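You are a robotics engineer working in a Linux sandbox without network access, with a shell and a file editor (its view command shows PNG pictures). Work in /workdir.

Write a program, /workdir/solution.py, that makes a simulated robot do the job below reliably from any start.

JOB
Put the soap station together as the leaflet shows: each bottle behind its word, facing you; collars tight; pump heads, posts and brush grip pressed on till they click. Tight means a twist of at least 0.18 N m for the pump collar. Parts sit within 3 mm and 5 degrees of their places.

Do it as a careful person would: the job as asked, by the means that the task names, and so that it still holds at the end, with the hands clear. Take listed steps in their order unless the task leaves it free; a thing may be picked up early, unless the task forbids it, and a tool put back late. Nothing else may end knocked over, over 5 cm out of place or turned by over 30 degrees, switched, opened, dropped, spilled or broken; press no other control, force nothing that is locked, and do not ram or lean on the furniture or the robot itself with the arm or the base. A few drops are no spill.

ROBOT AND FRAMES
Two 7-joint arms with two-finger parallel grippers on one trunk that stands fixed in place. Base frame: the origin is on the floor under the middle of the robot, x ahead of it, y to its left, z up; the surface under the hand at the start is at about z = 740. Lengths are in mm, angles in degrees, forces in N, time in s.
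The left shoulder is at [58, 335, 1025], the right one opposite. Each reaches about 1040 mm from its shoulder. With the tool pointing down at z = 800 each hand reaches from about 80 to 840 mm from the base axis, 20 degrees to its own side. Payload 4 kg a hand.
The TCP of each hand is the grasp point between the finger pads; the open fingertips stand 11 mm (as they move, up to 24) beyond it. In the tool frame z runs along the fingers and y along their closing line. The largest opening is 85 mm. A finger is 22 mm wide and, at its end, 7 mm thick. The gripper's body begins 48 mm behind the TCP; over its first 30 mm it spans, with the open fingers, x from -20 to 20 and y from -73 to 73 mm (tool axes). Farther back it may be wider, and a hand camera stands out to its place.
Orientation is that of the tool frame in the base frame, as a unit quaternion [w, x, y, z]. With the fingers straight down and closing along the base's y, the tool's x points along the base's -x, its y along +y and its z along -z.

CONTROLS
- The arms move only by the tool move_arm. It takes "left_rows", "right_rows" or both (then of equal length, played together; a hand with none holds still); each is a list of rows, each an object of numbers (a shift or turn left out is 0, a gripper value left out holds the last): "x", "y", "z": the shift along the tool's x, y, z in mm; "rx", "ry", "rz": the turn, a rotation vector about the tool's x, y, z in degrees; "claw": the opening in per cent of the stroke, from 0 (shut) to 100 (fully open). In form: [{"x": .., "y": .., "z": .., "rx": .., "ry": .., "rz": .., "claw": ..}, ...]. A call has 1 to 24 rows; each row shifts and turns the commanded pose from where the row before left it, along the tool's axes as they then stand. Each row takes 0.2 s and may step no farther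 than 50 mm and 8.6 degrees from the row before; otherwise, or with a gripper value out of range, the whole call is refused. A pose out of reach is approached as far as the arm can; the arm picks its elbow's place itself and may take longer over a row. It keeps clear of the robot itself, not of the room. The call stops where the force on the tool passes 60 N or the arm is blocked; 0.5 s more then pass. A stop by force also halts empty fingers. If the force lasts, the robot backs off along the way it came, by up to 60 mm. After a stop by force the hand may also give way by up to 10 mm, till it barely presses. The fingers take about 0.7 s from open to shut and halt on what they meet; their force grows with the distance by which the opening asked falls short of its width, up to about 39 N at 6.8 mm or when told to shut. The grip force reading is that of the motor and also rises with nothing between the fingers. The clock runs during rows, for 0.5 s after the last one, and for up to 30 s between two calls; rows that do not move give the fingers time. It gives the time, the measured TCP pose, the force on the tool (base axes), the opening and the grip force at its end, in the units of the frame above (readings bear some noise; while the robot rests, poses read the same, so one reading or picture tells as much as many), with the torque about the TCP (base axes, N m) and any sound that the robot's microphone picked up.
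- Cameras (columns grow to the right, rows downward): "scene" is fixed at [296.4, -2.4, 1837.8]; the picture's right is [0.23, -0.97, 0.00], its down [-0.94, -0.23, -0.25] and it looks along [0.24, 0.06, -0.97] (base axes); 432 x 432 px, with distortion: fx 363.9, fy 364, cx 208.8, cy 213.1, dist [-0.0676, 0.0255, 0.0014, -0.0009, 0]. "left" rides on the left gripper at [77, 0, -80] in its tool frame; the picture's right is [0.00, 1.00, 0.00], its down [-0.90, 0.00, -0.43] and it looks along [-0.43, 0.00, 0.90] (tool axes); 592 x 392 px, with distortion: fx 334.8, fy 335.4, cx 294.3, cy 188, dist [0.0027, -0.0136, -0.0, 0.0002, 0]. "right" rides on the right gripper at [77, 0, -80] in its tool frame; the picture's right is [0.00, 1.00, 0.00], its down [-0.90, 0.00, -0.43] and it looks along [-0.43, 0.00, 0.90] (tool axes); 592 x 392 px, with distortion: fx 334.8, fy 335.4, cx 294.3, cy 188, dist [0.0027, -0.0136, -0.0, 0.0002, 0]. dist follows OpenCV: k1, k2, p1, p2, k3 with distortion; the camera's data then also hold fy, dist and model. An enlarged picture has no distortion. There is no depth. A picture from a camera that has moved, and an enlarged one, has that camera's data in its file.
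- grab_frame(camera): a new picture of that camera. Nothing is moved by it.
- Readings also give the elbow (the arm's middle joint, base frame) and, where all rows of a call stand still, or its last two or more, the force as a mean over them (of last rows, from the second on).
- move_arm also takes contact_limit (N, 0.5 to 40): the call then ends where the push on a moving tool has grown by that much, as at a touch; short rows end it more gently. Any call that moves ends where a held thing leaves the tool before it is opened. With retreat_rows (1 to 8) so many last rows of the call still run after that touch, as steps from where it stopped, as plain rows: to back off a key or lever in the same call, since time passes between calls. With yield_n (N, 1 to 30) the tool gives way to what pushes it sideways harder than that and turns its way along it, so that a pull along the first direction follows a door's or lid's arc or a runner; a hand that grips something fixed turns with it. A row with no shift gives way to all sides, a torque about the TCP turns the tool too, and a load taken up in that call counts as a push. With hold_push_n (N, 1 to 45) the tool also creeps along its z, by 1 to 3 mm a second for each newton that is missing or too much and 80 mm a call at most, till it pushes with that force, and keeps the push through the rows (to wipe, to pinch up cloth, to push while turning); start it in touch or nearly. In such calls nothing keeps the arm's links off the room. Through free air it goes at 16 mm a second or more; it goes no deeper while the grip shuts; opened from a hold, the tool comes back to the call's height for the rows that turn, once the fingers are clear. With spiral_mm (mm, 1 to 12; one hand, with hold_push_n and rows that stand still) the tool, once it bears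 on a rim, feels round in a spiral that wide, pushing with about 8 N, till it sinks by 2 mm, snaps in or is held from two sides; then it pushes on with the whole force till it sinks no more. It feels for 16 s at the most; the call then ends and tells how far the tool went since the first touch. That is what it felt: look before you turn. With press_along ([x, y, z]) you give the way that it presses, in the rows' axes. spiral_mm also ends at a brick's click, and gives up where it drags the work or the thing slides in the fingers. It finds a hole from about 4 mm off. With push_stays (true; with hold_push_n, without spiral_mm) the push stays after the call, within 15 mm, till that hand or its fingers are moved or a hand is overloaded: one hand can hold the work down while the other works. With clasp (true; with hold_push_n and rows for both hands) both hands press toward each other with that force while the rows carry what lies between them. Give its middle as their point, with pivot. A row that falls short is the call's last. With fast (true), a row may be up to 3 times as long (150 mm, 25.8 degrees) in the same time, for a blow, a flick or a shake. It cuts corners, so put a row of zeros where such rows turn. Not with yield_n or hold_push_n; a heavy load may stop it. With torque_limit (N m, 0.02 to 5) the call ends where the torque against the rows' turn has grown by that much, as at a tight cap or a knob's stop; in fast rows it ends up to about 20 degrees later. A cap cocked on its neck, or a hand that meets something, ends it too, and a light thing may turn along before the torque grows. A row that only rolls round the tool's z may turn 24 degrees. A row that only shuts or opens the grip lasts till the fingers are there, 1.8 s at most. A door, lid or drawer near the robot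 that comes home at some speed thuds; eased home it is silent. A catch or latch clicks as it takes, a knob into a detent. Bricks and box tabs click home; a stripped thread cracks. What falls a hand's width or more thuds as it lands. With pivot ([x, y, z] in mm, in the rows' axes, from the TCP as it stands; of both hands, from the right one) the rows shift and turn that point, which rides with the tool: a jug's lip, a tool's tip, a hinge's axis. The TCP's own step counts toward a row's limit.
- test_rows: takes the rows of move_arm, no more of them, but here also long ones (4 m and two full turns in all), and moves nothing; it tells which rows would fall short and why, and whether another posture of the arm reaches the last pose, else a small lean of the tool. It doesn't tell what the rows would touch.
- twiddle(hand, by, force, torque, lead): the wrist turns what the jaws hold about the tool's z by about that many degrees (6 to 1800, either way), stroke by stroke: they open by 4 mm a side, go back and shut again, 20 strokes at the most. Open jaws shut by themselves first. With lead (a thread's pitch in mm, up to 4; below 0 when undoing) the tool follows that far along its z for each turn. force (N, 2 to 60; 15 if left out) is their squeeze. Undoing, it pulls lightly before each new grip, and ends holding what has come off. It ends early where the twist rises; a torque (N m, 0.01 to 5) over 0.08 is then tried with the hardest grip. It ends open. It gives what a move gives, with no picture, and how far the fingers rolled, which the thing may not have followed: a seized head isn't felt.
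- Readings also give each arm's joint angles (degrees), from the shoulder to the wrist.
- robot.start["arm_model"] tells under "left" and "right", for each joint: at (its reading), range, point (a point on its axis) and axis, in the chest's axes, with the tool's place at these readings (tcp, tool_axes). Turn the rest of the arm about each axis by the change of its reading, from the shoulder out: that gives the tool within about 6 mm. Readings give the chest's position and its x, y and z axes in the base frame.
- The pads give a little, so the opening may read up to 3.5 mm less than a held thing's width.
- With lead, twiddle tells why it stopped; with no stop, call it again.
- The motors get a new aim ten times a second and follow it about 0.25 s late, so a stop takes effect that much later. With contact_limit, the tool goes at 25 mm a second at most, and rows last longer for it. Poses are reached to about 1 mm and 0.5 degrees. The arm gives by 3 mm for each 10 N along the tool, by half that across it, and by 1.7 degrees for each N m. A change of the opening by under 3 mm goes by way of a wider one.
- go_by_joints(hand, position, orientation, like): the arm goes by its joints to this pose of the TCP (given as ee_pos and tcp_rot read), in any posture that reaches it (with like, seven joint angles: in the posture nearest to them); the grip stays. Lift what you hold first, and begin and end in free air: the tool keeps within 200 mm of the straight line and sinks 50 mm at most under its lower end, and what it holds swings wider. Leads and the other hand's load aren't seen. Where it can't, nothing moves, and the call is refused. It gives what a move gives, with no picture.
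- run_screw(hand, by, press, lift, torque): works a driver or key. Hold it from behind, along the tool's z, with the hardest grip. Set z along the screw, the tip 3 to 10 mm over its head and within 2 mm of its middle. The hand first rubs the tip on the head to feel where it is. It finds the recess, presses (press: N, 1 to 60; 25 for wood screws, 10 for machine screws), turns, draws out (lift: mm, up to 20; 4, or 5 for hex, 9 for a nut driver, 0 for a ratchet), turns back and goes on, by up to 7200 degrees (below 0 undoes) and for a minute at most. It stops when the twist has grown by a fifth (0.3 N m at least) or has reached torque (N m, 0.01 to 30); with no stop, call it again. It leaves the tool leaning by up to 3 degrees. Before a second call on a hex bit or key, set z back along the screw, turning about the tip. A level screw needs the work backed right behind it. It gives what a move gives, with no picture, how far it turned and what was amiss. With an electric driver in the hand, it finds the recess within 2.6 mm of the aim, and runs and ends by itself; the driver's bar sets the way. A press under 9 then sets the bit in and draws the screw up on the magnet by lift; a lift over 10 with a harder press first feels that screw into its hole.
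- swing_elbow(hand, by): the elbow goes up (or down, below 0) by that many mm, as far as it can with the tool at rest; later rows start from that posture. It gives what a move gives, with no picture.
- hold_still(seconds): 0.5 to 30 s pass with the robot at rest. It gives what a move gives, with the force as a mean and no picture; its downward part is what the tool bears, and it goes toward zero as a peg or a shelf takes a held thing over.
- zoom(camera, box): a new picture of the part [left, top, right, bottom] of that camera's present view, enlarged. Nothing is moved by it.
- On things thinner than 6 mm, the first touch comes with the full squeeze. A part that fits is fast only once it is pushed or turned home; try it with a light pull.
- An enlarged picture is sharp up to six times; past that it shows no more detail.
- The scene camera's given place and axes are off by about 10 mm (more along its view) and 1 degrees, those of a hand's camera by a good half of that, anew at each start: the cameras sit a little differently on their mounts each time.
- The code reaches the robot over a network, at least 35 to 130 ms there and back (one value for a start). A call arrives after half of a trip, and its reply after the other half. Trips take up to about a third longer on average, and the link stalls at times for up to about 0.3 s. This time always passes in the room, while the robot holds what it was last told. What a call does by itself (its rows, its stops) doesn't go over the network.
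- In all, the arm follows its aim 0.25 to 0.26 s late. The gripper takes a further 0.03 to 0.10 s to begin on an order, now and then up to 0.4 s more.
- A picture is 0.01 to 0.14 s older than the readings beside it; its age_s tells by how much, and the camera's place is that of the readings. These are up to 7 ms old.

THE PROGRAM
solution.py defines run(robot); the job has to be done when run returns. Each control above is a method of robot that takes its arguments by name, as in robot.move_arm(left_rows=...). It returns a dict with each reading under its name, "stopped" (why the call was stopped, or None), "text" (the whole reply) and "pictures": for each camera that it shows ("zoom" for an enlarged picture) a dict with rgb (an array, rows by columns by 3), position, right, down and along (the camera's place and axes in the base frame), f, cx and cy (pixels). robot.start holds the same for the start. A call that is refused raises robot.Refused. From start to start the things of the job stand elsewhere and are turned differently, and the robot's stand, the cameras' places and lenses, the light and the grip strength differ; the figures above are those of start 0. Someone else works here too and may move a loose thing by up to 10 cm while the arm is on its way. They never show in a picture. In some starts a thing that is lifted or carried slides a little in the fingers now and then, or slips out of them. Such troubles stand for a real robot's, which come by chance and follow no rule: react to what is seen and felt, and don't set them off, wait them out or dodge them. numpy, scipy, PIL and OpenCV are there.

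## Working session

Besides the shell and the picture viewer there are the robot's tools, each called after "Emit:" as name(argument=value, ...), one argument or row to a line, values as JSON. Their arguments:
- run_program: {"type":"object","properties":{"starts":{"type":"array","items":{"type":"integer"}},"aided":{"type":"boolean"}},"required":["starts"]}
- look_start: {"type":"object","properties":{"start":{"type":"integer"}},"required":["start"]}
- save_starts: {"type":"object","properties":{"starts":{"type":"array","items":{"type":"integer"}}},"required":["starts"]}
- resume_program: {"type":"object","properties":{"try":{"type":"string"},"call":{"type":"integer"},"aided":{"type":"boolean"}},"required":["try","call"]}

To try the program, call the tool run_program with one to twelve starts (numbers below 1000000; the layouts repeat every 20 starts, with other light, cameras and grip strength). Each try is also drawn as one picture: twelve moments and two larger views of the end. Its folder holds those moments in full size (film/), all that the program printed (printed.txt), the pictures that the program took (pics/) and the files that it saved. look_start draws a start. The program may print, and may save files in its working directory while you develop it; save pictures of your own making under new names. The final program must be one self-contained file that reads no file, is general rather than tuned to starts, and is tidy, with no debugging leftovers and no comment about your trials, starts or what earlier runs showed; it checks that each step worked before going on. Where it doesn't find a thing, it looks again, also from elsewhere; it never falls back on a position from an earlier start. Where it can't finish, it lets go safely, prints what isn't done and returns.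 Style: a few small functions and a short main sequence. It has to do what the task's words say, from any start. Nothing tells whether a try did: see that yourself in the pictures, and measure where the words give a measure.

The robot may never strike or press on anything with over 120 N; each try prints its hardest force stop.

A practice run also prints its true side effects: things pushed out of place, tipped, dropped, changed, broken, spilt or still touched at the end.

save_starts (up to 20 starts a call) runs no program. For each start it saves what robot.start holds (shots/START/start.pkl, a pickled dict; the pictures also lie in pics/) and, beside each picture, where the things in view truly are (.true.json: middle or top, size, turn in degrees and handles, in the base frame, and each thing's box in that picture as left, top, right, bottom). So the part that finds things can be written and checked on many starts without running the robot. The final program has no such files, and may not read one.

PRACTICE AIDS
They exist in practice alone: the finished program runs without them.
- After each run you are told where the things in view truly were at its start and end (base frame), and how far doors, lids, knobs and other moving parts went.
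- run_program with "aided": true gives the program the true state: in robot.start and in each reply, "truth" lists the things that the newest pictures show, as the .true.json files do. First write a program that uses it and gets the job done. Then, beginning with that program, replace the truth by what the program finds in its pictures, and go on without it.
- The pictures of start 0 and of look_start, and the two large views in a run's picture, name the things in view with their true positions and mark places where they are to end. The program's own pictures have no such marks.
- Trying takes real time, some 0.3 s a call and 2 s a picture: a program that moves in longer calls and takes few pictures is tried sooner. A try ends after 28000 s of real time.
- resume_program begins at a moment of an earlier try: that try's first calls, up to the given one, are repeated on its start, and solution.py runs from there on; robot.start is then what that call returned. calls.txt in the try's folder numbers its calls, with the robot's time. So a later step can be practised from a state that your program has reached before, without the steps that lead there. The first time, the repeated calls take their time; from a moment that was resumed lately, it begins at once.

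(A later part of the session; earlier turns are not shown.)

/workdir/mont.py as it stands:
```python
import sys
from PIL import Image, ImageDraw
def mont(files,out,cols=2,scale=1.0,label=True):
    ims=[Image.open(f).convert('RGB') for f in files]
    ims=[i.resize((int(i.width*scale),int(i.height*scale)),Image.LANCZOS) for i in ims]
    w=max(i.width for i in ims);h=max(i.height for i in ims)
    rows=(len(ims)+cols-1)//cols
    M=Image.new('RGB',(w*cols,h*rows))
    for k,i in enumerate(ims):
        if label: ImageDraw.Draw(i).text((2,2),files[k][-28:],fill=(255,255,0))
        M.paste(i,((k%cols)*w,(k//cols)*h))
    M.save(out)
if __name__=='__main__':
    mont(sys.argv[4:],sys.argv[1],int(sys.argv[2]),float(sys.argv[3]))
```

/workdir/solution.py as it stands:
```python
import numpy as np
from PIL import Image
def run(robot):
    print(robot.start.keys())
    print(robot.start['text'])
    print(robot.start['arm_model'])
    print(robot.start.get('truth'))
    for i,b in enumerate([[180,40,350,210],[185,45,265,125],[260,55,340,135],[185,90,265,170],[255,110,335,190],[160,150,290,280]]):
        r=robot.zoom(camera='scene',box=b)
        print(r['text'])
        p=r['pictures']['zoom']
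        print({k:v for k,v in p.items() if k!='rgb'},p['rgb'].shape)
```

View /tmp/m.png

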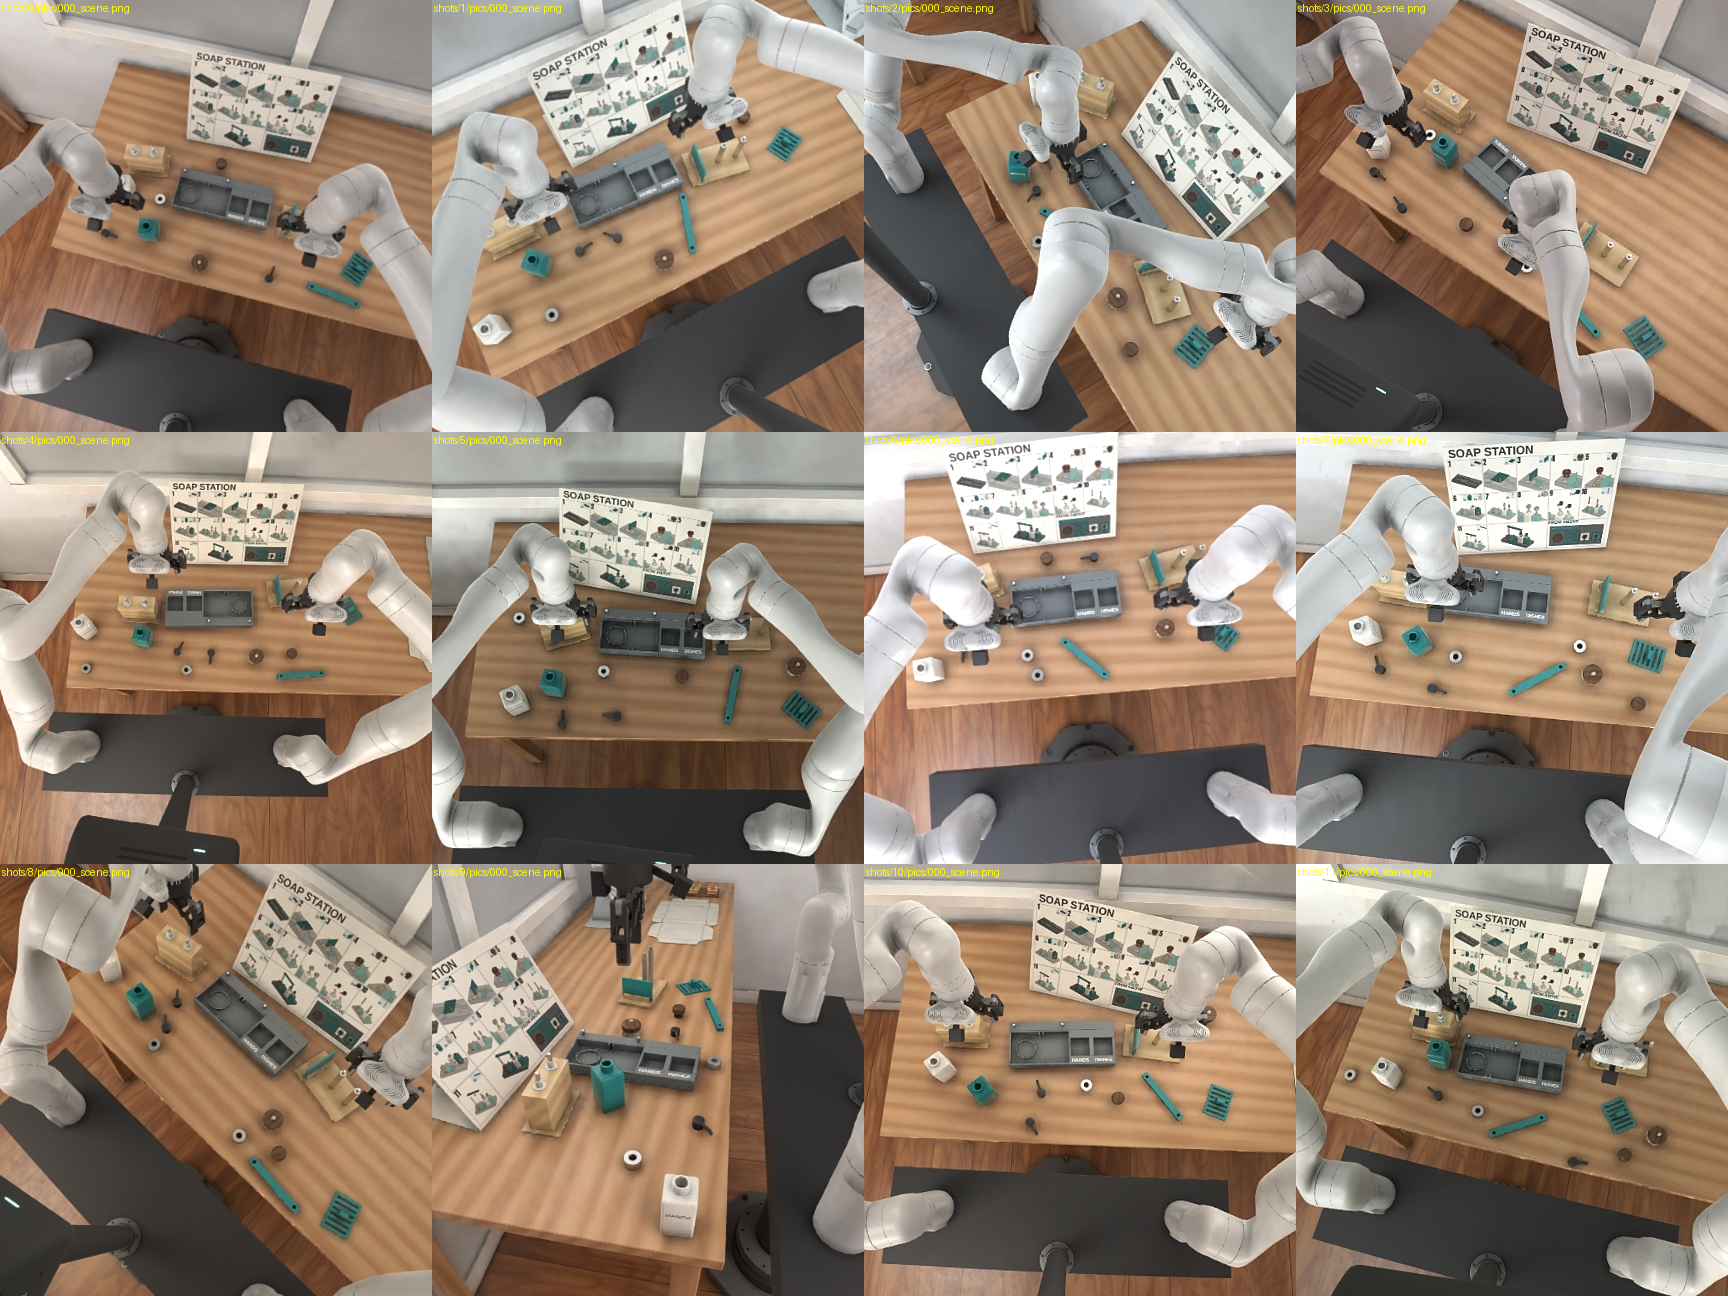

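View /tmp/m2.png

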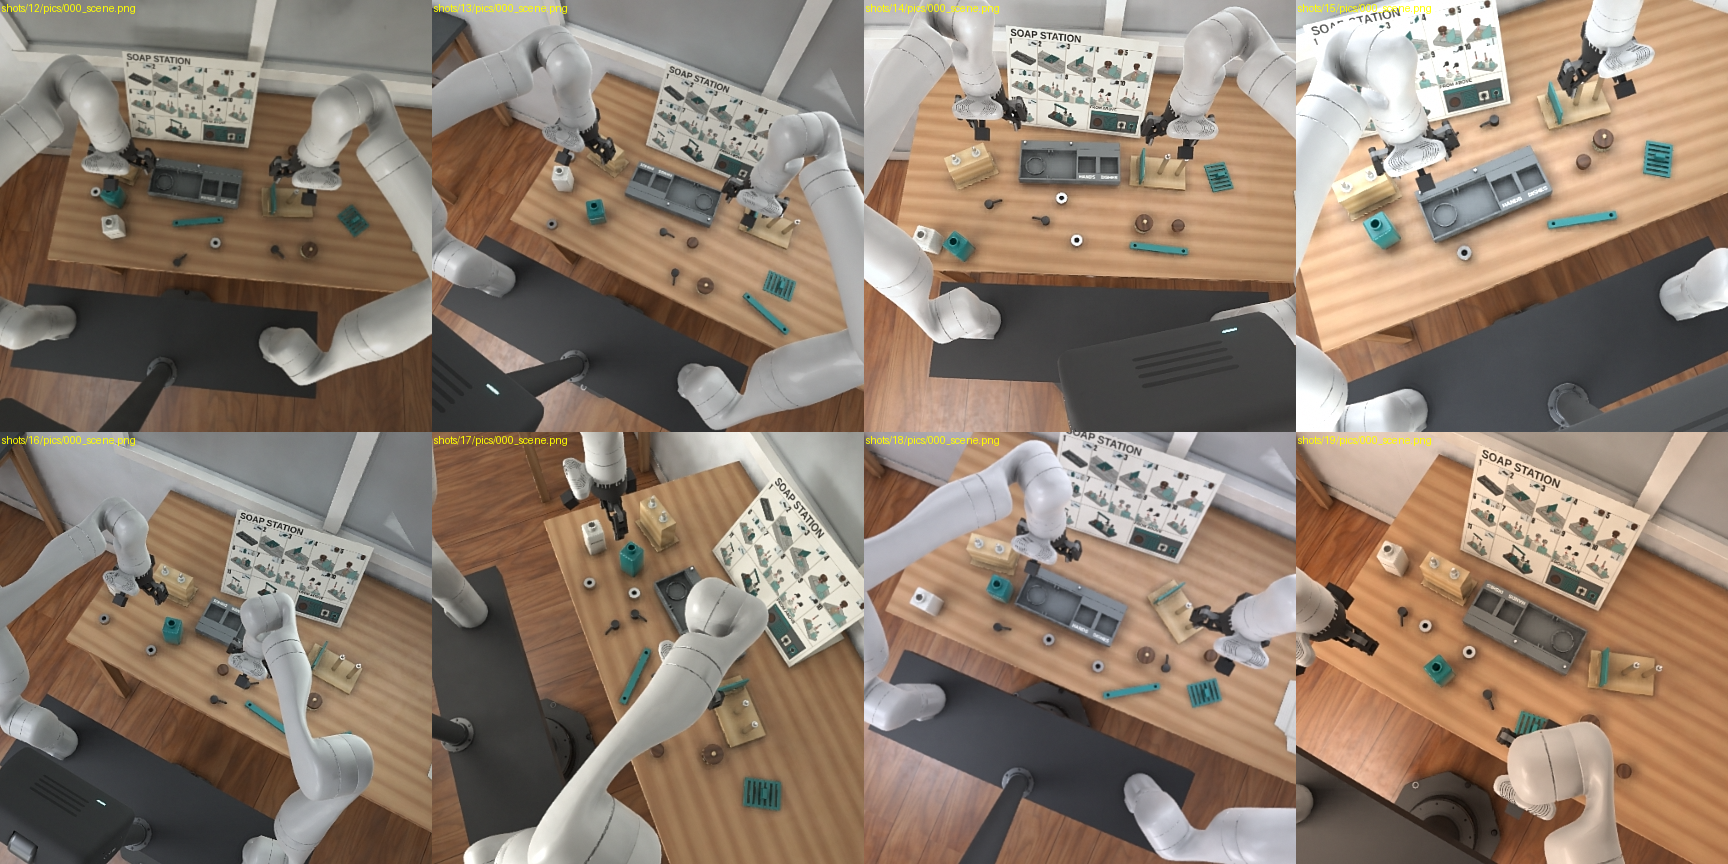

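Emit:
look_start(
  start=4,
)

```text
t: 0.0
left_ee_pos: [538.2, 74.3, 1057.2]
left_tcp_rot: [0.0, 0.0, 1.0, 0.0]
left_force: [0.0, -0.2, -0.4]
left_ft_torque: [0.0, 0.0, -0.01]
left_grip_width: 85.0
left_grip_force: 0.1
left_joint angles: [15.6, 35.2, -26.1, 58.5, 14.7, 89.1, 142.4]
left_elbow: [290.1, 271.9, 1371.6]
right_ee_pos: [439.4, -319.6, 1044.1]
right_tcp_rot: [0.0, 0.0, 1.0, 0.0]
right_force: [-0.5, -1.5, 0.7]
right_ft_torque: [0.01, 0.03, -0.02]
right_grip_width: 85.3
right_grip_force: 0.0
right_joint angles: [-51.0, 38.4, -91.9, 93.6, 38.4, 88.3, 137.3]
right_elbow: [209.3, -536.6, 1357.8]
chest position: [0.0, 0.1, 1024.7]
chest axes: [[1.0, 0.0004, 0.0], [-0.0004, 1.0, 0.0], [0.0, 0.0, 1.0]]
pictures: runs/003_start4/pics/000_scene.png, runs/003_start4/pics/000_right.png, runs/003_start4/pics/000_left.png
```

```bash
cd /workdir; python3 mont.py /tmp/m.png 2 1.4 runs/003_start4/pics/000_{scene,left,right}.png; python3 - <<'E'
import pickle,numpy as np
for s in range(20):
    st=pickle.load(open(f'shots/{s}/start.pkl','rb'))
    for c in ['scene','left']:
        p=st['pictures'][c]
        print(s,c,p['rgb'].shape,{k:(np.round(v,3).tolist() if k!='model' else v) for k,v in p.items() if k in('f','fy','cx','cy','dist','model')}, np.round(p['position']-(np.array(st['left_ee_pos']) if c=='left' else 0),1), np.round(p['along'],3))
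E
```

```text
0 scene (432, 432, 3) {'f': 363.9, 'cx': 208.8, 'cy': 213.1, 'fy': 364.0, 'dist': [-0.068, 0.026, 0.001, -0.001, 0.0], 'model': 'radial'} [ 296.4   -2.4 1837.8] [ 0.242  0.058 -0.969]
0 left (392, 592, 3) {'f': 334.8, 'cx': 294.3, 'cy': 188.0, 'fy': 335.4, 'dist': [0.003, -0.014, -0.0, 0.0, 0.0], 'model': 'radial'} [-77.   -1.   80.5] [ 0.429 -0.001 -0.903]
1 scene (432, 432, 3) {'f': 432.4, 'cx': 208.8, 'cy': 213.1, 'fy': 432.6, 'dist': [-0.068, 0.026, 0.001, -0.001, 0.0], 'model': 'radial'} [ 184.9  149.2 1864.1] [ 0.245 -0.121 -0.962]
1 left (392, 592, 3) {'f': 334.8, 'cx': 294.3, 'cy': 188.0, 'fy': 335.4, 'dist': [0.003, -0.014, -0.0, 0.0, 0.0], 'model': 'radial'} [-77.8  -0.7  80.6] [ 0.43   0.001 -0.903]
2 scene (432, 432, 3) {'f': 548.6, 'cx': 208.8, 'cy': 213.1, 'fy': 548.8, 'dist': [-0.068, 0.026, 0.001, -0.001, 0.0], 'model': 'radial'} [  90.  -504.5 2113.1] [ 0.206  0.337 -0.919]
2 left (392, 592, 3) {'f': 334.8, 'cx': 294.3, 'cy': 188.0, 'fy': 335.4, 'dist': [0.003, -0.014, -0.0, 0.0, 0.0], 'model': 'radial'} [-77.6   0.1  80.5] [ 0.432 -0.    -0.902]
3 scene (432, 432, 3) {'f': 546.4, 'cx': 208.8, 'cy': 213.1, 'fy': 546.6, 'dist': [-0.068, 0.026, 0.001, -0.001, 0.0], 'model': 'radial'} [  98.3 -160.1 2147.4] [ 0.264  0.171 -0.95 ]
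3 left (392, 592, 3) {'f': 334.8, 'cx': 294.3, 'cy': 188.0, 'fy': 335.4, 'dist': [0.003, -0.014, -0.0, 0.0, 0.0], 'model': 'radial'} [-77.6  -0.8  80.4] [ 0.431  0.001 -0.902]
4 scene (432, 432, 3) {'f': 346.0, 'cx': 208.8, 'cy': 213.1, 'fy': 346.2, 'dist': [-0.068, 0.026, 0.001, -0.001, 0.0], 'model': 'radial'} [ 144.8  -58.1 1904.6] [ 0.226  0.006 -0.974]
4 left (392, 592, 3) {'f': 334.8, 'cx': 294.3, 'cy': 188.0, 'fy': 335.4, 'dist': [0.003, -0.014, -0.0, 0.0, 0.0], 'model': 'radial'} [-77.9  -0.5  80.7] [ 0.43  -0.    -0.903]
5 scene (432, 432, 3) {'f': 508.1, 'cx': 208.8, 'cy': 213.1, 'fy': 508.3, 'dist': [-0.068, 0.026, 0.001, -0.001, 0.0], 'model': 'radial'} [  48.6  -41.8 2125.1] [ 0.334  0.003 -0.943]
5 left (392, 592, 3) {'f': 334.8, 'cx': 294.3, 'cy': 188.0, 'fy': 335.4, 'dist': [0.003, -0.014, -0.0, 0.0, 0.0], 'model': 'radial'} [-76.5  -0.6  80.3] [ 0.431  0.002 -0.902]
6 scene (432, 432, 3) {'f': 383.9, 'cx': 208.8, 'cy': 213.1, 'fy': 384.0, 'dist': [-0.068, 0.026, 0.001, -0.001, 0.0], 'model': 'radial'} [ 315.3   49.9 1827.8] [ 0.157 -0.012 -0.988]
6 left (392, 592, 3) {'f': 334.8, 'cx': 294.3, 'cy': 188.0, 'fy': 335.4, 'dist': [0.003, -0.014, -0.0, 0.0, 0.0], 'model': 'radial'} [-77.3  -1.1  79.9] [ 0.43  -0.001 -0.903]
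7 scene (432, 432, 3) {'f': 393.8, 'cx': 208.8, 'cy': 213.1, 'fy': 393.9, 'dist': [-0.068, 0.026, 0.001, -0.001, 0.0], 'model': 'radial'} [ 288.8  -64.8 1789. ] [ 0.196  0.02  -0.98 ]
7 left (392, 592, 3) {'f': 334.8, 'cx': 294.3, 'cy': 188.0, 'fy': 335.4, 'dist': [0.003, -0.014, -0.0, 0.0, 0.0], 'model': 'radial'} [-77.7   0.1  80.3] [ 0.432  0.    -0.902]
8 scene (432, 432, 3) {'f': 434.5, 'cx': 208.8, 'cy': 213.1, 'fy': 434.6, 'dist': [-0.068, 0.026, 0.001, -0.001, 0.0], 'model': 'radial'} [ 115.  -130.5 1806.1] [ 0.234  0.224 -0.946]
8 left (392, 592, 3) {'f': 334.8, 'cx': 294.3, 'cy': 188.0, 'fy': 335.4, 'dist': [0.003, -0.014, -0.0, 0.0, 0.0], 'model': 'radial'} [-77.1   1.3  80.5] [ 0.43   0.001 -0.903]
9 scene (432, 432, 3) {'f': 410.2, 'cx': 208.8, 'cy': 213.1, 'fy': 410.4, 'dist': [-0.068, 0.026, 0.001, -0.001, 0.0], 'model': 'radial'} [ 308.7  746.3 1355.5] [ 0.146 -0.764 -0.629]
9 left (392, 592, 3) {'f': 334.8, 'cx': 294.3, 'cy': 188.0, 'fy': 335.4, 'dist': [0.003, -0.014, -0.0, 0.0, 0.0], 'model': 'radial'} [-77.7  -0.5  80.7] [ 0.431 -0.    -0.902]
10 scene (432, 432, 3) {'f': 376.9, 'cx': 208.8, 'cy': 213.1, 'fy': 377.0, 'dist': [-0.068, 0.026, 0.001, -0.001, 0.0], 'model': 'radial'} [ 169.7  -22.3 1828.7] [ 0.247  0.008 -0.969]
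10 left (392, 592, 3) {'f': 334.8, 'cx': 294.3, 'cy': 188.0, 'fy': 335.4, 'dist': [0.003, -0.014, -0.0, 0.0, 0.0], 'model': 'radial'} [-76.3   0.9  80.3] [ 0.429 -0.    -0.903]
11 scene (432, 432, 3) {'f': 395.4, 'cx': 208.8, 'cy': 213.1, 'fy': 395.5, 'dist': [-0.068, 0.026, 0.001, -0.001, 0.0], 'model': 'radial'} [  69.7  -20.7 1831.1] [ 0.333  0.081 -0.94 ]
11 left (392, 592, 3) {'f': 334.8, 'cx': 294.3, 'cy': 188.0, 'fy': 335.4, 'dist': [0.003, -0.014, -0.0, 0.0, 0.0], 'model': 'radial'} [-76.7  -1.1  80.6] [ 0.431 -0.001 -0.902]
12 scene (432, 432, 3) {'f': 337.9, 'cx': 208.8, 'cy': 213.1, 'fy': 338.1, 'dist': [-0.068, 0.026, 0.001, -0.001, 0.0], 'model': 'radial'} [ 129.9 -122.9 1832.1] [ 0.276  0.025 -0.961]
12 left (392, 592, 3) {'f': 334.8, 'cx': 294.3, 'cy': 188.0, 'fy': 335.4, 'dist': [0.003, -0.014, -0.0, 0.0, 0.0], 'model': 'radial'} [-76.5   0.6  80.4] [ 0.43   0.    -0.903]
13 scene (432, 432, 3) {'f': 342.5, 'cx': 208.8, 'cy': 213.1, 'fy': 342.6, 'dist': [-0.068, 0.026, 0.001, -0.001, 0.0], 'model': 'radial'} [  95.6 -140.2 1822. ] [ 0.309  0.15  -0.939]
13 left (392, 592, 3) {'f': 334.8, 'cx': 294.3, 'cy': 188.0, 'fy': 335.4, 'dist': [0.003, -0.014, -0.0, 0.0, 0.0], 'model': 'radial'} [-76.9  -0.7  80.4] [ 0.429  0.    -0.903]
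14 scene (432, 432, 3) {'f': 388.7, 'cx': 208.8, 'cy': 213.1, 'fy': 388.8, 'dist': [-0.068, 0.026, 0.001, -0.001, 0.0], 'model': 'radial'} [  11.6   97.4 1843.8] [ 0.315  0.009 -0.949]
14 left (392, 592, 3) {'f': 334.8, 'cx': 294.3, 'cy': 188.0, 'fy': 335.4, 'dist': [0.003, -0.014, -0.0, 0.0, 0.0], 'model': 'radial'} [-77.8   0.2  80.6] [ 0.43   0.001 -0.903]
15 scene (432, 432, 3) {'f': 466.3, 'cx': 208.8, 'cy': 213.1, 'fy': 466.4, 'dist': [-0.068, 0.026, 0.001, -0.001, 0.0], 'model': 'radial'} [  85.9   63.9 1808.7] [ 0.279 -0.105 -0.955]
15 left (392, 592, 3) {'f': 334.8, 'cx': 294.3, 'cy': 188.0, 'fy': 335.4, 'dist': [0.003, -0.014, -0.0, 0.0, 0.0], 'model': 'radial'} [-77.    1.   80.5] [ 0.431 -0.001 -0.902]
16 scene (432, 432, 3) {'f': 458.9, 'cx': 208.8, 'cy': 213.1, 'fy': 459.1, 'dist': [-0.068, 0.026, 0.001, -0.001, 0.0], 'model': 'radial'} [  70.6 -171.9 2140.7] [ 0.305  0.168 -0.938]
16 left (392, 592, 3) {'f': 334.8, 'cx': 294.3, 'cy': 188.0, 'fy': 335.4, 'dist': [0.003, -0.014, -0.0, 0.0, 0.0], 'model': 'radial'} [-77.9   0.1  80.5] [ 0.43   0.001 -0.903]
17 scene (432, 432, 3) {'f': 406.5, 'cx': 208.8, 'cy': 213.1, 'fy': 406.7, 'dist': [-0.068, 0.026, 0.001, -0.001, 0.0], 'model': 'radial'} [ 338.7 -320.6 1810.6] [ 0.119  0.323 -0.939]
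17 left (392, 592, 3) {'f': 334.8, 'cx': 294.3, 'cy': 188.0, 'fy': 335.4, 'dist': [0.003, -0.014, -0.0, 0.0, 0.0], 'model': 'radial'} [-76.8   0.6  80.5] [ 0.431  0.001 -0.902]
18 scene (432, 432, 3) {'f': 376.3, 'cx': 208.8, 'cy': 213.1, 'fy': 376.4, 'dist': [-0.068, 0.026, 0.001, -0.001, 0.0], 'model': 'radial'} [ 257.8  -28.7 1839.9] [ 0.095  0.042 -0.995]
18 left (392, 592, 3) {'f': 334.8, 'cx': 294.3, 'cy': 188.0, 'fy': 335.4, 'dist': [0.003, -0.014, -0.0, 0.0, 0.0], 'model': 'radial'} [-77.7   0.3  80.5] [ 0.43   0.    -0.903]
19 scene (432, 432, 3) {'f': 407.1, 'cx': 208.8, 'cy': 213.1, 'fy': 407.2, 'dist': [-0.068, 0.026, 0.001, -0.001, 0.0], 'model': 'radial'} [ 435.9  -54.6 1790.3] [ 0.196  0.103 -0.975]
19 left (392, 592, 3) {'f': 334.8, 'cx': 294.3, 'cy': 188.0, 'fy': 335.4, 'dist': [0.003, -0.014, -0.0, 0.0, 0.0], 'model': 'radial'} [-76.2  -0.2  80.3] [ 0.431 -0.    -0.902]
```

View /tmp/m.png

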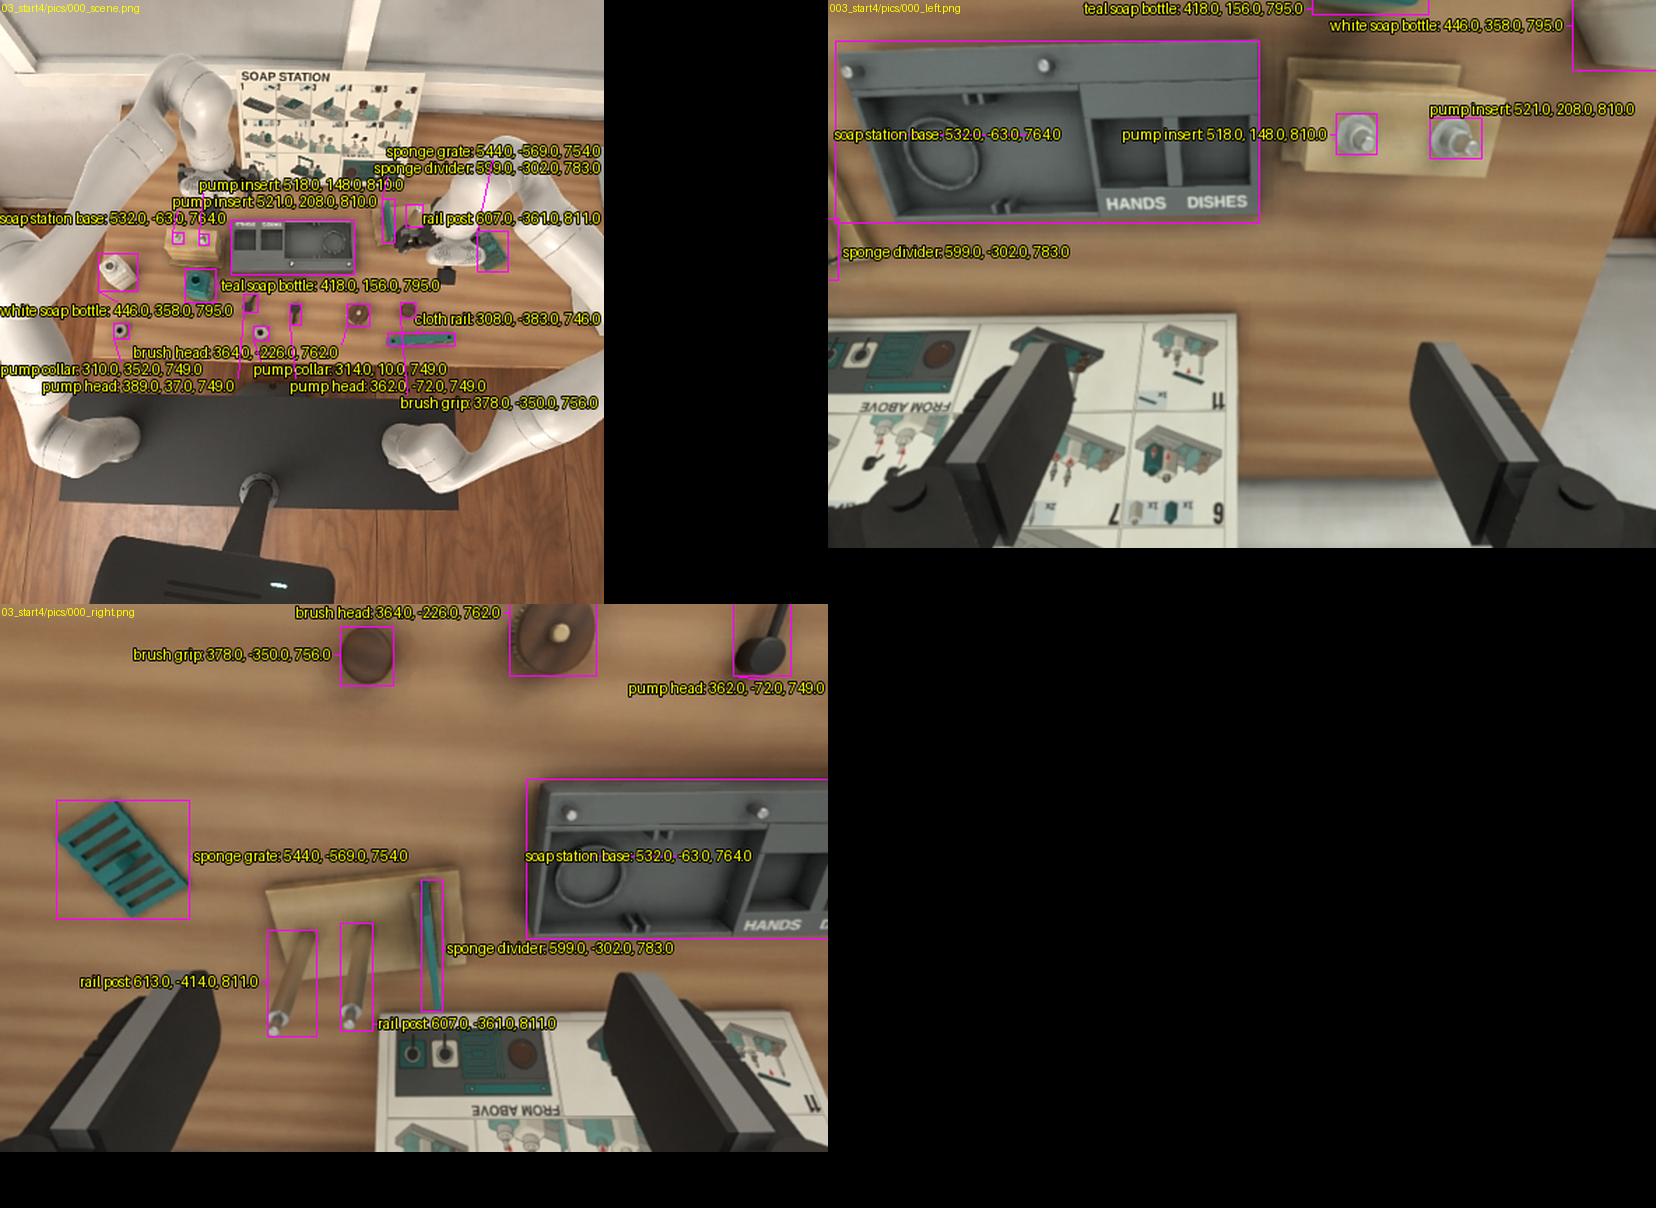

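```bash
mkdir -p /workdir/dev; cd /workdir; cat > dev/lib0.py <<'E'
import numpy as np, time, pickle, os
from scipy.spatial.transform import Rotation as Rot
np.set_printoptions(precision=2,suppress=True,linewidth=160)
def Rq(q): return Rot.from_quat([q[1],q[2],q[3],q[0]]).as_matrix()
def qR(R):
    q=Rot.from_matrix(R).as_quat(); return [float(q[3]),float(q[0]),float(q[1]),float(q[2])]
DOWN=np.diag([-1.,1,-1])
def rz(a): return Rot.from_euler('z',a,degrees=True).as_matrix()
def down(yaw=0,tilt=0): return rz(yaw)@DOWN@Rot.from_euler('y',tilt,degrees=True).as_matrix()
CAM=np.array([77,0,-80.])
class Arm:
    def __init__(s,robot,side):
        s.r=robot; s.side=side; s.read(robot.start); s.p=s.mp.copy(); s.R=s.mR.copy()
    def read(s,r):
        s.last=r; s.mp=np.array(r[s.side+'_ee_pos'],float); s.mR=Rq(r[s.side+'_tcp_rot']); s.F=np.array(r[s.side+'_force']); s.w=r[s.side+'_grip_width']; s.q=r[s.side+'_joint angles']
    def rows(s,p,R,step=45,astep=8):
        p=np.array(p,float)
        rv=Rot.from_matrix(s.R.T@R).as_rotvec()
        n=int(max(1,np.ceil(np.linalg.norm(p-s.p)/step),np.ceil(np.degrees(np.linalg.norm(rv))/astep)))
        rows=[];Rc=s.R
        for i in range(n):
            d=Rc.T@(p-s.p)/n; a=np.degrees(rv)/n
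            rows.append(dict(x=d[0],y=d[1],z=d[2],rx=a[0],ry=a[1],rz=a[2]))
            Rc=Rc@Rot.from_rotvec(rv/n).as_matrix()
        return [{k:float(v) for k,v in r.items()} for r in rows]
    def go(s,p,R=None,claw=None,step=45,**kw):
        R=s.R if R is None else R
        rows=s.rows(p,R,step)
        if claw is not None: rows[0]['claw']=claw
        for i in range(0,len(rows),24):
            r=s.r.move_arm(**{s.side+'_rows':rows[i:i+24]},**kw); s.read(r)
            if r['stopped']: print('STOP',r['stopped']); s.p=s.mp.copy(); s.R=s.mR.copy(); return r
        s.p=np.array(p,float); s.R=R
        return r
    def look(s,target,dist,yaw=0,tilt=0):
        R=down(yaw,tilt); al=R@np.array([-0.43,0,0.903])
        return s.go(np.array(target)-al*dist-R@CAM,R)
E
cat > dev/e1.py <<'E'
def run(robot):
    L=Arm(robot,'left')
    for p,R in [([474,266,1010],down(0)),([500,200,980],down(0)),([500,200,980],down(60)),([500,200,980],down(-60)),([600,150,1000],down(0,15)),([400,400,950],down(0)),([474,266,1010],down(0))]:
        t=time.time()
        r=L.go(p,R)
        print(r['text'] if p[0]==474 else '', time.time()-t, list(r['pictures'].keys()))
        print('err',L.mp-L.p,np.degrees(Rot.from_matrix(L.R.T@L.mR).as_rotvec()),r['left_tcp_rot'],L.q)
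        for k in range(2):
            t=time.time()
            g=robot.grab_frame(camera='left'); c=g['pictures']['left']
            print('  cam',L.mR.T@(c['position']-L.mp),np.round(L.mR.T@c['along'],4).tolist(),np.round(L.mR.T@c['right'],4).tolist(),time.time()-t,list(g.keys()))
        r=robot.hold_still(seconds=0.5); L.read(r); print('err',L.mp-L.p)
E
cat dev/lib0.py dev/e1.py > solution.py
```

```text
(no output)
```

Emit:
run_program(
  starts=[0],
)

```text
start 0: the program ran to its end; ended at 24 s after 28 calls; force stops 0; side effects: none; picture: runs/004_start0/film.png
truly, at the start (base frame, mm): soap station base middle [623.0, 30.0, 764.0], turned -90.0 degrees; white soap bottle middle [574.0, 335.0, 795.0], turned 15.0 degrees; pump insert middle [680.0, 325.0, 810.0], turned 97.0 degrees; teal soap bottle middle [463.0, 220.0, 795.0], turned -170.0 degrees; pump insert middle [687.0, 265.0, 810.0], turned 97.0 degrees; sponge divider middle [601.0, -188.0, 783.0], turned -94.0 degrees; sponge grate middle [510.0, -423.0, 754.0], turned -113.0 degrees; brush head middle [408.0, 51.0, 762.0], turned 24.0 degrees; cloth rail middle [413.0, -363.0, 746.0], turned 82.0 degrees; pump collar middle [639.0, 431.0, 749.0], turned -13.0 degrees; pump head middle [429.0, -166.0, 749.0], turned 79.0 degrees; rail post middle [597.0, -248.0, 811.0], turned 86.0 degrees; pump collar middle [573.0, 223.0, 749.0], turned 167.0 degrees; pump head middle [426.0, 346.0, 749.0], turned -5.0 degrees; rail post middle [593.0, -301.0, 811.0], turned 86.0 degrees; brush grip middle [736.0, 63.0, 756.0], turned 121.0 degrees
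truly, at the end (base frame, mm): soap station base middle [623.0, 30.0, 764.0], turned -90.0 degrees; white soap bottle middle [574.0, 335.0, 795.0], turned 15.0 degrees; pump insert middle [680.0, 325.0, 810.0], turned 97.0 degrees; teal soap bottle middle [463.0, 220.0, 795.0], turned -170.0 degrees; pump insert middle [687.0, 265.0, 810.0], turned 97.0 degrees; sponge divider middle [601.0, -188.0, 783.0], turned -94.0 degrees; sponge grate middle [510.0, -423.0, 754.0], turned -113.0 degrees; brush head middle [408.0, 51.0, 762.0], turned 24.0 degrees; cloth rail middle [413.0, -363.0, 746.0], turned 82.0 degrees; pump collar middle [639.0, 431.0, 749.0], turned -13.0 degrees; pump head middle [429.0, -166.0, 749.0], turned 79.0 degrees; rail post middle [597.0, -248.0, 811.0], turned 86.0 degrees; pump collar middle [573.0, 223.0, 749.0], turned 167.0 degrees; pump head middle [426.0, 346.0, 749.0], turned -5.0 degrees; rail post middle [593.0, -301.0, 811.0], turned 86.0 degrees; brush grip middle [736.0, 63.0, 756.0], turned 121.0 degrees
4  0.  -0.1]
 2.4685704708099365 []
err [-0.4 -0.2  0.1] [ 0.04 -0.16  0.26] [0.001, 0.502, 0.865, -0.001] [-24.8, 56.1, -92.7, 87.6, 56.2, 93.4, 175.5]
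  cam [ 75.99  -0.4  -80.01] [-0.4285, -0.0002, 0.9035] [0.0006, 1.0, 0.0004] 1.3289875984191895 ['stopped', 'text', 'taken', 'pictures']
  cam [ 76.04  -0.48 -79.81] [-0.4274, 0.0002, 0.904] [0.0011, 1.0, 0.0003] 0.9458386898040771 ['stopped', 'text', 'taken', 'pictures']
err [-0.7 -0.1 -0.4]
 2.339862823486328 []
err [-0.7  0.1 -1.3] [-0.21  0.06 -0.14] [-0.131, -0.001, 0.991, 0.002] [2.1, 62.0, -68.5, 34.1, 48.0, 114.2, 142.7]
  cam [ 77.25  -0.81 -80.81] [-0.431, -0.0018, 0.9023] [-0.0009, 1.0, 0.0016] 1.271620273590088 ['stopped', 'text', 'taken', 'pictures']
  cam [ 77.25  -0.51 -80.81] [-0.4317, -0.0019, 0.902] [-0.0012, 1.0, 0.0016] 0.9258072376251221 ['stopped', 'text', 'taken', 'pictures']
err [-0.5  0.2 -0.8]
 1.5453946590423584 []
err [-0.8 -0.6  1. ] [ 0.23 -0.23  0.23] [0.002, 0.002, 1.0, -0.002] [-65.9, 47.8, -94.9, 110.9, 48.5, 79.3, 137.3]
  cam [ 76.78  -0.63 -80.41] [-0.4265, -0.0004, 0.9045] [0.0002, 1.0, 0.0004] 1.5089266300201416 ['stopped', 'text', 'taken', 'pictures']
  cam [ 76.48  -0.93 -80.6 ] [-0.4255, -0.0003, 0.905] [0.0001, 1.0, 0.0003] 0.8879959583282471 ['stopped', 'text', 'taken', 'pictures']
err [-0.5 -0.4  1. ]
t: 22.4
left_ee_pos: [474.3, 265.4, 1009.3]
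left_tcp_rot: [-0.001, 0.001, 1.0, -0.002]
left_force: [-0.6, -0.5, 0.8]
left_ft_torque: [-0.01, 0.03, -0.02]
left_grip_width: 85.3
left_grip_force: 0.0
left_joint angles: [-37.5, 43.5, -86.1, 91.3, 43.3, 86.3, 129.6]
left_elbow: [277.5, 512.3, 1334.4]
right_ee_pos: [510.0, -187.6, 1012.2]
right_tcp_rot: [0.0, 0.0, 1.0, 0.0]
right_force: [0.0, -0.7, -0.2]
right_ft_torque: [0.0, -0.01, 0.0]
right_grip_width: 85.1
right_grip_force: 0.1
right_joint angles: [-12.4, 32.1, -50.3, 81.2, 24.7, 78.1, 141.4]
right_elbow: [272.2, -383.1, 1385.6]
left joints allow a turn about the tool's z of: [70.0, -350.0]
chest position: [-0.1, 0.1, 1024.7]
chest axes: [[1.0, 0.0, 0.0], [0.0, 1.0, 0.0], [0.0, 0.0, 1.0]] 1.7485158443450928 []
err [ 0.3 -0.6 -0.7] [0.23 0.11 0.11] [-0.001, 0.001, 1.0, -0.002] [-37.5, 43.5, -86.1, 91.3, 43.3, 86.3, 129.6]
  cam [ 76.66  -1.08 -80.44] [-0.4295, -0.0008, 0.9032] [-0.0014, 1.0, 0.0002] 1.2592265605926514 ['stopped', 'text', 'taken', 'pictures']
  cam [ 76.66  -1.08 -80.44] [-0.4295, -0.0009, 0.9032] [-0.0014, 1.0, 0.0003] 1.0505437850952148 ['stopped', 'text', 'taken', 'pictures']
err [ 0.3 -0.6 -0.8]
```

```bash
cd /workdir; d=$(ls -d runs/* | tail -1); echo $d; cat $d/printed.txt; cat $d/calls.txt | head -8; ls $d/pics | wc -l
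```

```text
runs/004_start0
t: 0.8
left_ee_pos: [473.8, 266.0, 1009.7]
left_tcp_rot: [0.0, 0.0, 1.0, 0.0]
left_force: [-1.0, 0.5, 0.4]
left_ft_torque: [0.01, -0.02, 0.03]
left_grip_width: 85.3
left_grip_force: 0.0
left_joint angles: [-19.0, 21.5, -38.9, 92.0, 14.1, 71.5, 157.6]
left_elbow: [198.8, 388.1, 1416.9]
right_ee_pos: [510.0, -187.6, 1012.2]
right_tcp_rot: [0.0, 0.0, 1.0, 0.0]
right_force: [0.1, 0.4, 0.0]
right_ft_torque: [0.0, 0.03, 0.03]
right_grip_width: 85.1
right_grip_force: 0.1
right_joint angles: [-12.5, 32.1, -50.3, 81.2, 24.7, 78.1, 141.4]
right_elbow: [271.8, -386.0, 1381.5]
left joints allow a turn about the tool's z of: [60.0, -360.0]
chest position: [-0.1, 0.1, 1024.7]
chest axes: [[1.0, 0.0, 0.0], [0.0, 1.0, 0.0], [0.0, 0.0, 1.0]] 1.0128192901611328 []
err [-0.2  0.  -0.3] [0. 0. 0.] [0.0, 0.0, 1.0, 0.0] [-19.0, 21.5, -38.9, 92.0, 14.1, 71.5, 157.6]
  cam [ 76.6  -1.1 -80.2] [-0.4287, -0.001, 0.9034] [-0.0015, 1.0, 0.0005] 1.348724126815796 ['stopped', 'text', 'taken', 'pictures']
  cam [ 76.6  -1.1 -80.2] [-0.4287, -0.001, 0.9034] [-0.0014, 1.0, 0.0005] 1.0261929035186768 ['stopped', 'text', 'taken', 'pictures']
err [-0.2  0.  -0.2]
 0.933089017868042 []
err [-0.3 -1.4 -1. ] [-0.11  0.11  0.  ] [-0.001, 0.0, 1.0, 0.001] [-7.8, 28.6, -37.7, 88.0, 18.2, 69.7, 147.2]
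  cam [ 76.86  -0.54 -80.45] [-0.4296, -0.0019, 0.903] [-0.001, 1.0, 0.0015] 1.253570795059204 ['stopped', 'text', 'taken', 'pictures']
  cam [ 76.86  -0.44 -80.45] [-0.4298, -0.0022, 0.9029] [-0.0011, 1.0, 0.0019] 0.957543134689331 ['stopped', 'text', 'taken', 'pictures']
err [-0.4 -1.  -0.7]
 1.5217268466949463 []
err [-0.3 -0.1 -0.1] [-0.21  0.14 -0.1 ] [-0.002, -0.501, 0.866, 0.001] [0.6, 25.8, -23.5, 88.1, 10.7, 68.5, 93.9]
  cam [ 77.51  -0.66 -80.71] [-0.4298, 0.0003, 0.903] [-0.0016, 1.0, -0.0012] 1.7314906120300293 ['stopped', 'text', 'taken', 'pictures']
  cam [ 77.56  -0.58 -80.71] [-0.4298, -0.0002, 0.903] [-0.0024, 1.0, -0.0011] 1.0262553691864014 ['stopped', 'text', 'taken', 'pictures']
err [-0.4  0.  -0.1]
 2.4685704708099365 []
err [-0.4 -0.2  0.1] [ 0.04 -0.16  0.26] [0.001, 0.502, 0.865, -0.001] [-24.8, 56.1, -92.7, 87.6, 56.2, 93.4, 175.5]
  cam [ 75.99  -0.4  -80.01] [-0.4285, -0.0002, 0.9035] [0.0006, 1.0, 0.0004] 1.3289875984191895 ['stopped', 'text', 'taken', 'pictures']
  cam [ 76.04  -0.48 -79.81] [-0.4274, 0.0002, 0.904] [0.0011, 1.0, 0.0003] 0.9458386898040771 ['stopped', 'text', 'taken', 'pictures']
err [-0.7 -0.1 -0.4]
 2.339862823486328 []
err [-0.7  0.1 -1.3] [-0.21  0.06 -0.14] [-0.131, -0.001, 0.991, 0.002] [2.1, 62.0, -68.5, 34.1, 48.0, 114.2, 142.7]
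  cam [ 77.25  -0.81 -80.81] [-0.431, -0.0018, 0.9023] [-0.0009, 1.0, 0.0016] 1.271620273590088 ['stopped', 'text', 'taken', 'pictures']
  cam [ 77.25  -0.51 -80.81] [-0.4317, -0.0019, 0.902] [-0.0012, 1.0, 0.0016] 0.9258072376251221 ['stopped', 'text', 'taken', 'pictures']
err [-0.5  0.2 -0.8]
 1.5453946590423584 []
err [-0.8 -0.6  1. ] [ 0.23 -0.23  0.23] [0.002, 0.002, 1.0, -0.002] [-65.9, 47.8, -94.9, 110.9, 48.5, 79.3, 137.3]
  cam [ 76.78  -0.63 -80.41] [-0.4265, -0.0004, 0.9045] [0.0002, 1.0, 0.0004] 1.5089266300201416 ['stopped', 'text', 'taken', 'pictures']
  cam [ 76.48  -0.93 -80.6 ] [-0.4255, -0.0003, 0.905] [0.0001, 1.0, 0.0003] 0.8879959583282471 ['stopped', 'text', 'taken', 'pictures']
err [-0.5 -0.4  1. ]
t: 22.4
left_ee_pos: [474.3, 265.4, 1009.3]
left_tcp_rot: [-0.001, 0.001, 1.0, -0.002]
left_force: [-0.6, -0.5, 0.8]
left_ft_torque: [-0.01, 0.03, -0.02]
left_grip_width: 85.3
left_grip_force: 0.0
left_joint angles: [-37.5, 43.5, -86.1, 91.3, 43.3, 86.3, 129.6]
left_elbow: [277.5, 512.3, 1334.4]
right_ee_pos: [510.0, -187.6, 1012.2]
right_tcp_rot: [0.0, 0.0, 1.0, 0.0]
right_force: [0.0, -0.7, -0.2]
right_ft_torque: [0.0, -0.01, 0.0]
right_grip_width: 85.1
right_grip_force: 0.1
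right_joint angles: [-12.4, 32.1, -50.3, 81.2, 24.7, 78.1, 141.4]
right_elbow: [272.2, -383.1, 1385.6]
left joints allow a turn about the tool's z of: [70.0, -350.0]
chest position: [-0.1, 0.1, 1024.7]
chest axes: [[1.0, 0.0, 0.0], [0.0, 1.0, 0.0], [0.0, 0.0, 1.0]] 1.7485158443450928 []
err [ 0.3 -0.6 -0.7] [0.23 0.11 0.11] [-0.001, 0.001, 1.0, -0.002] [-37.5, 43.5, -86.1, 91.3, 43.3, 86.3, 129.6]
  cam [ 76.66  -1.08 -80.44] [-0.4295, -0.0008, 0.9032] [-0.0014, 1.0, 0.0002] 1.2592265605926514 ['stopped', 'text', 'taken', 'pictures']
  cam [ 76.66  -1.08 -80.44] [-0.4295, -0.0009, 0.9032] [-0.0014, 1.0, 0.0003] 1.0505437850952148 ['stopped', 'text', 'taken', 'pictures']
err [ 0.3 -0.6 -0.8]
1 0.8 s move_arm
2 0.9 s grab_frame
3 1.0 s grab_frame
4 2.2 s hold_still
5 3.3 s move_arm
6 3.4 s grab_frame
7 3.5 s grab_frame
8 4.6 s hold_still
34
```

```bash
cd /workdir; cat >> dev/lib0.py <<'E'
SNAPS=[]
def snap(A,tag,target=None,half=None):
    if target is None:
        c=A.r.grab_frame(camera=A.side)['pictures'][A.side]
    else:
        Rc=A.R@np.array([[0,1,0],[-0.903,0,-0.43],[-0.43,0,0.903]]).T
        v=Rc.T@(np.array(target)-A.p-A.R@CAM); u=294.3+334.8*v[0]/v[2]; w=188+335.4*v[1]/v[2]; h=max(33,334.8*half/v[2])
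        box=[int(max(0,u-h*1.51)),int(max(0,w-h)),int(min(592,u+h*1.51)),int(min(392,w+h))]
        c=A.r.zoom(camera=A.side,box=box)['pictures']['zoom']
    SNAPS.append(dict(tag=tag,side=A.side,pic=c,mp=A.mp.copy(),mR=A.mR.copy(),p=A.p.copy(),R=A.R.copy(),w=A.w,q=A.q))
    return c
def dump(): pickle.dump(SNAPS,open('snaps.pkl','wb'))
E
cat > dev/e2.py <<'E'
def run(robot):
    L=Arm(robot,'left'); Rr=Arm(robot,'right')
    def view(A,tag,t,half,views):
        for yaw,tilt,dist in views:
            R=down(yaw,tilt); al=R@np.array([-0.43,0,0.903])
            while (np.array(t)-al*dist-R@CAM)[2]<905: dist+=10
            A.look(t,dist,yaw,tilt)
            A.read(robot.hold_still(seconds=0.5))
            if np.linalg.norm(A.mp-A.p)>4 or np.abs(A.mR-A.R).max()>.03: print('short',tag,yaw,tilt,A.mp-A.p); A.p=A.mp.copy();A.R=A.mR.copy()
            snap(A,'wide')
            for tt,tg,hh in ([(t,tag,half)] if not isinstance(half,list) else half): snap(A,tg,tt,hh)
    Rr.go([350,-450,1050])
    b=[([623,130,765],'baseL',80),([623,30,765],'baseM',80),([623,-70,765],'baseR',80)]
    view(L,'base',[623,30,760],b,[(0,25,330),(0,-10,330),(-70,0,330),(50,0,330),(-140,10,330)])
    V=[(0,-25,260),(-70,-15,260),(0,20,260)]
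    view(L,'white',[574,335,800],75,V+[(-160,-15,260),(40,-25,260)])
    view(L,'teal',[463,220,800],75,V+[(-160,-15,260)])
    view(L,'insert',[683,295,840],45,V)
    view(L,'collar',[573,223,749],25,V)
    view(L,'head',[426,346,749],35,V)
    view(L,'bhead',[408,51,762],40,V)
    L.go([350,450,1050],down(0))
    V=[(0,-25,260),(70,-15,260),(0,20,260)]
    view(Rr,'grip',[736,63,756],30,[(0,-25,300),(40,-25,300)])
    view(Rr,'head2',[429,-166,749],35,V)
    view(Rr,'posts',[595,-275,811],75,V)
    view(Rr,'div',[601,-188,783],60,V)
    view(Rr,'grate',[510,-423,754],60,V)
    view(Rr,'rail',[413,-363,746],65,V)
    dump()
E
cat dev/lib0.py dev/e2.py > solution.py
```

```text
(no output)
```

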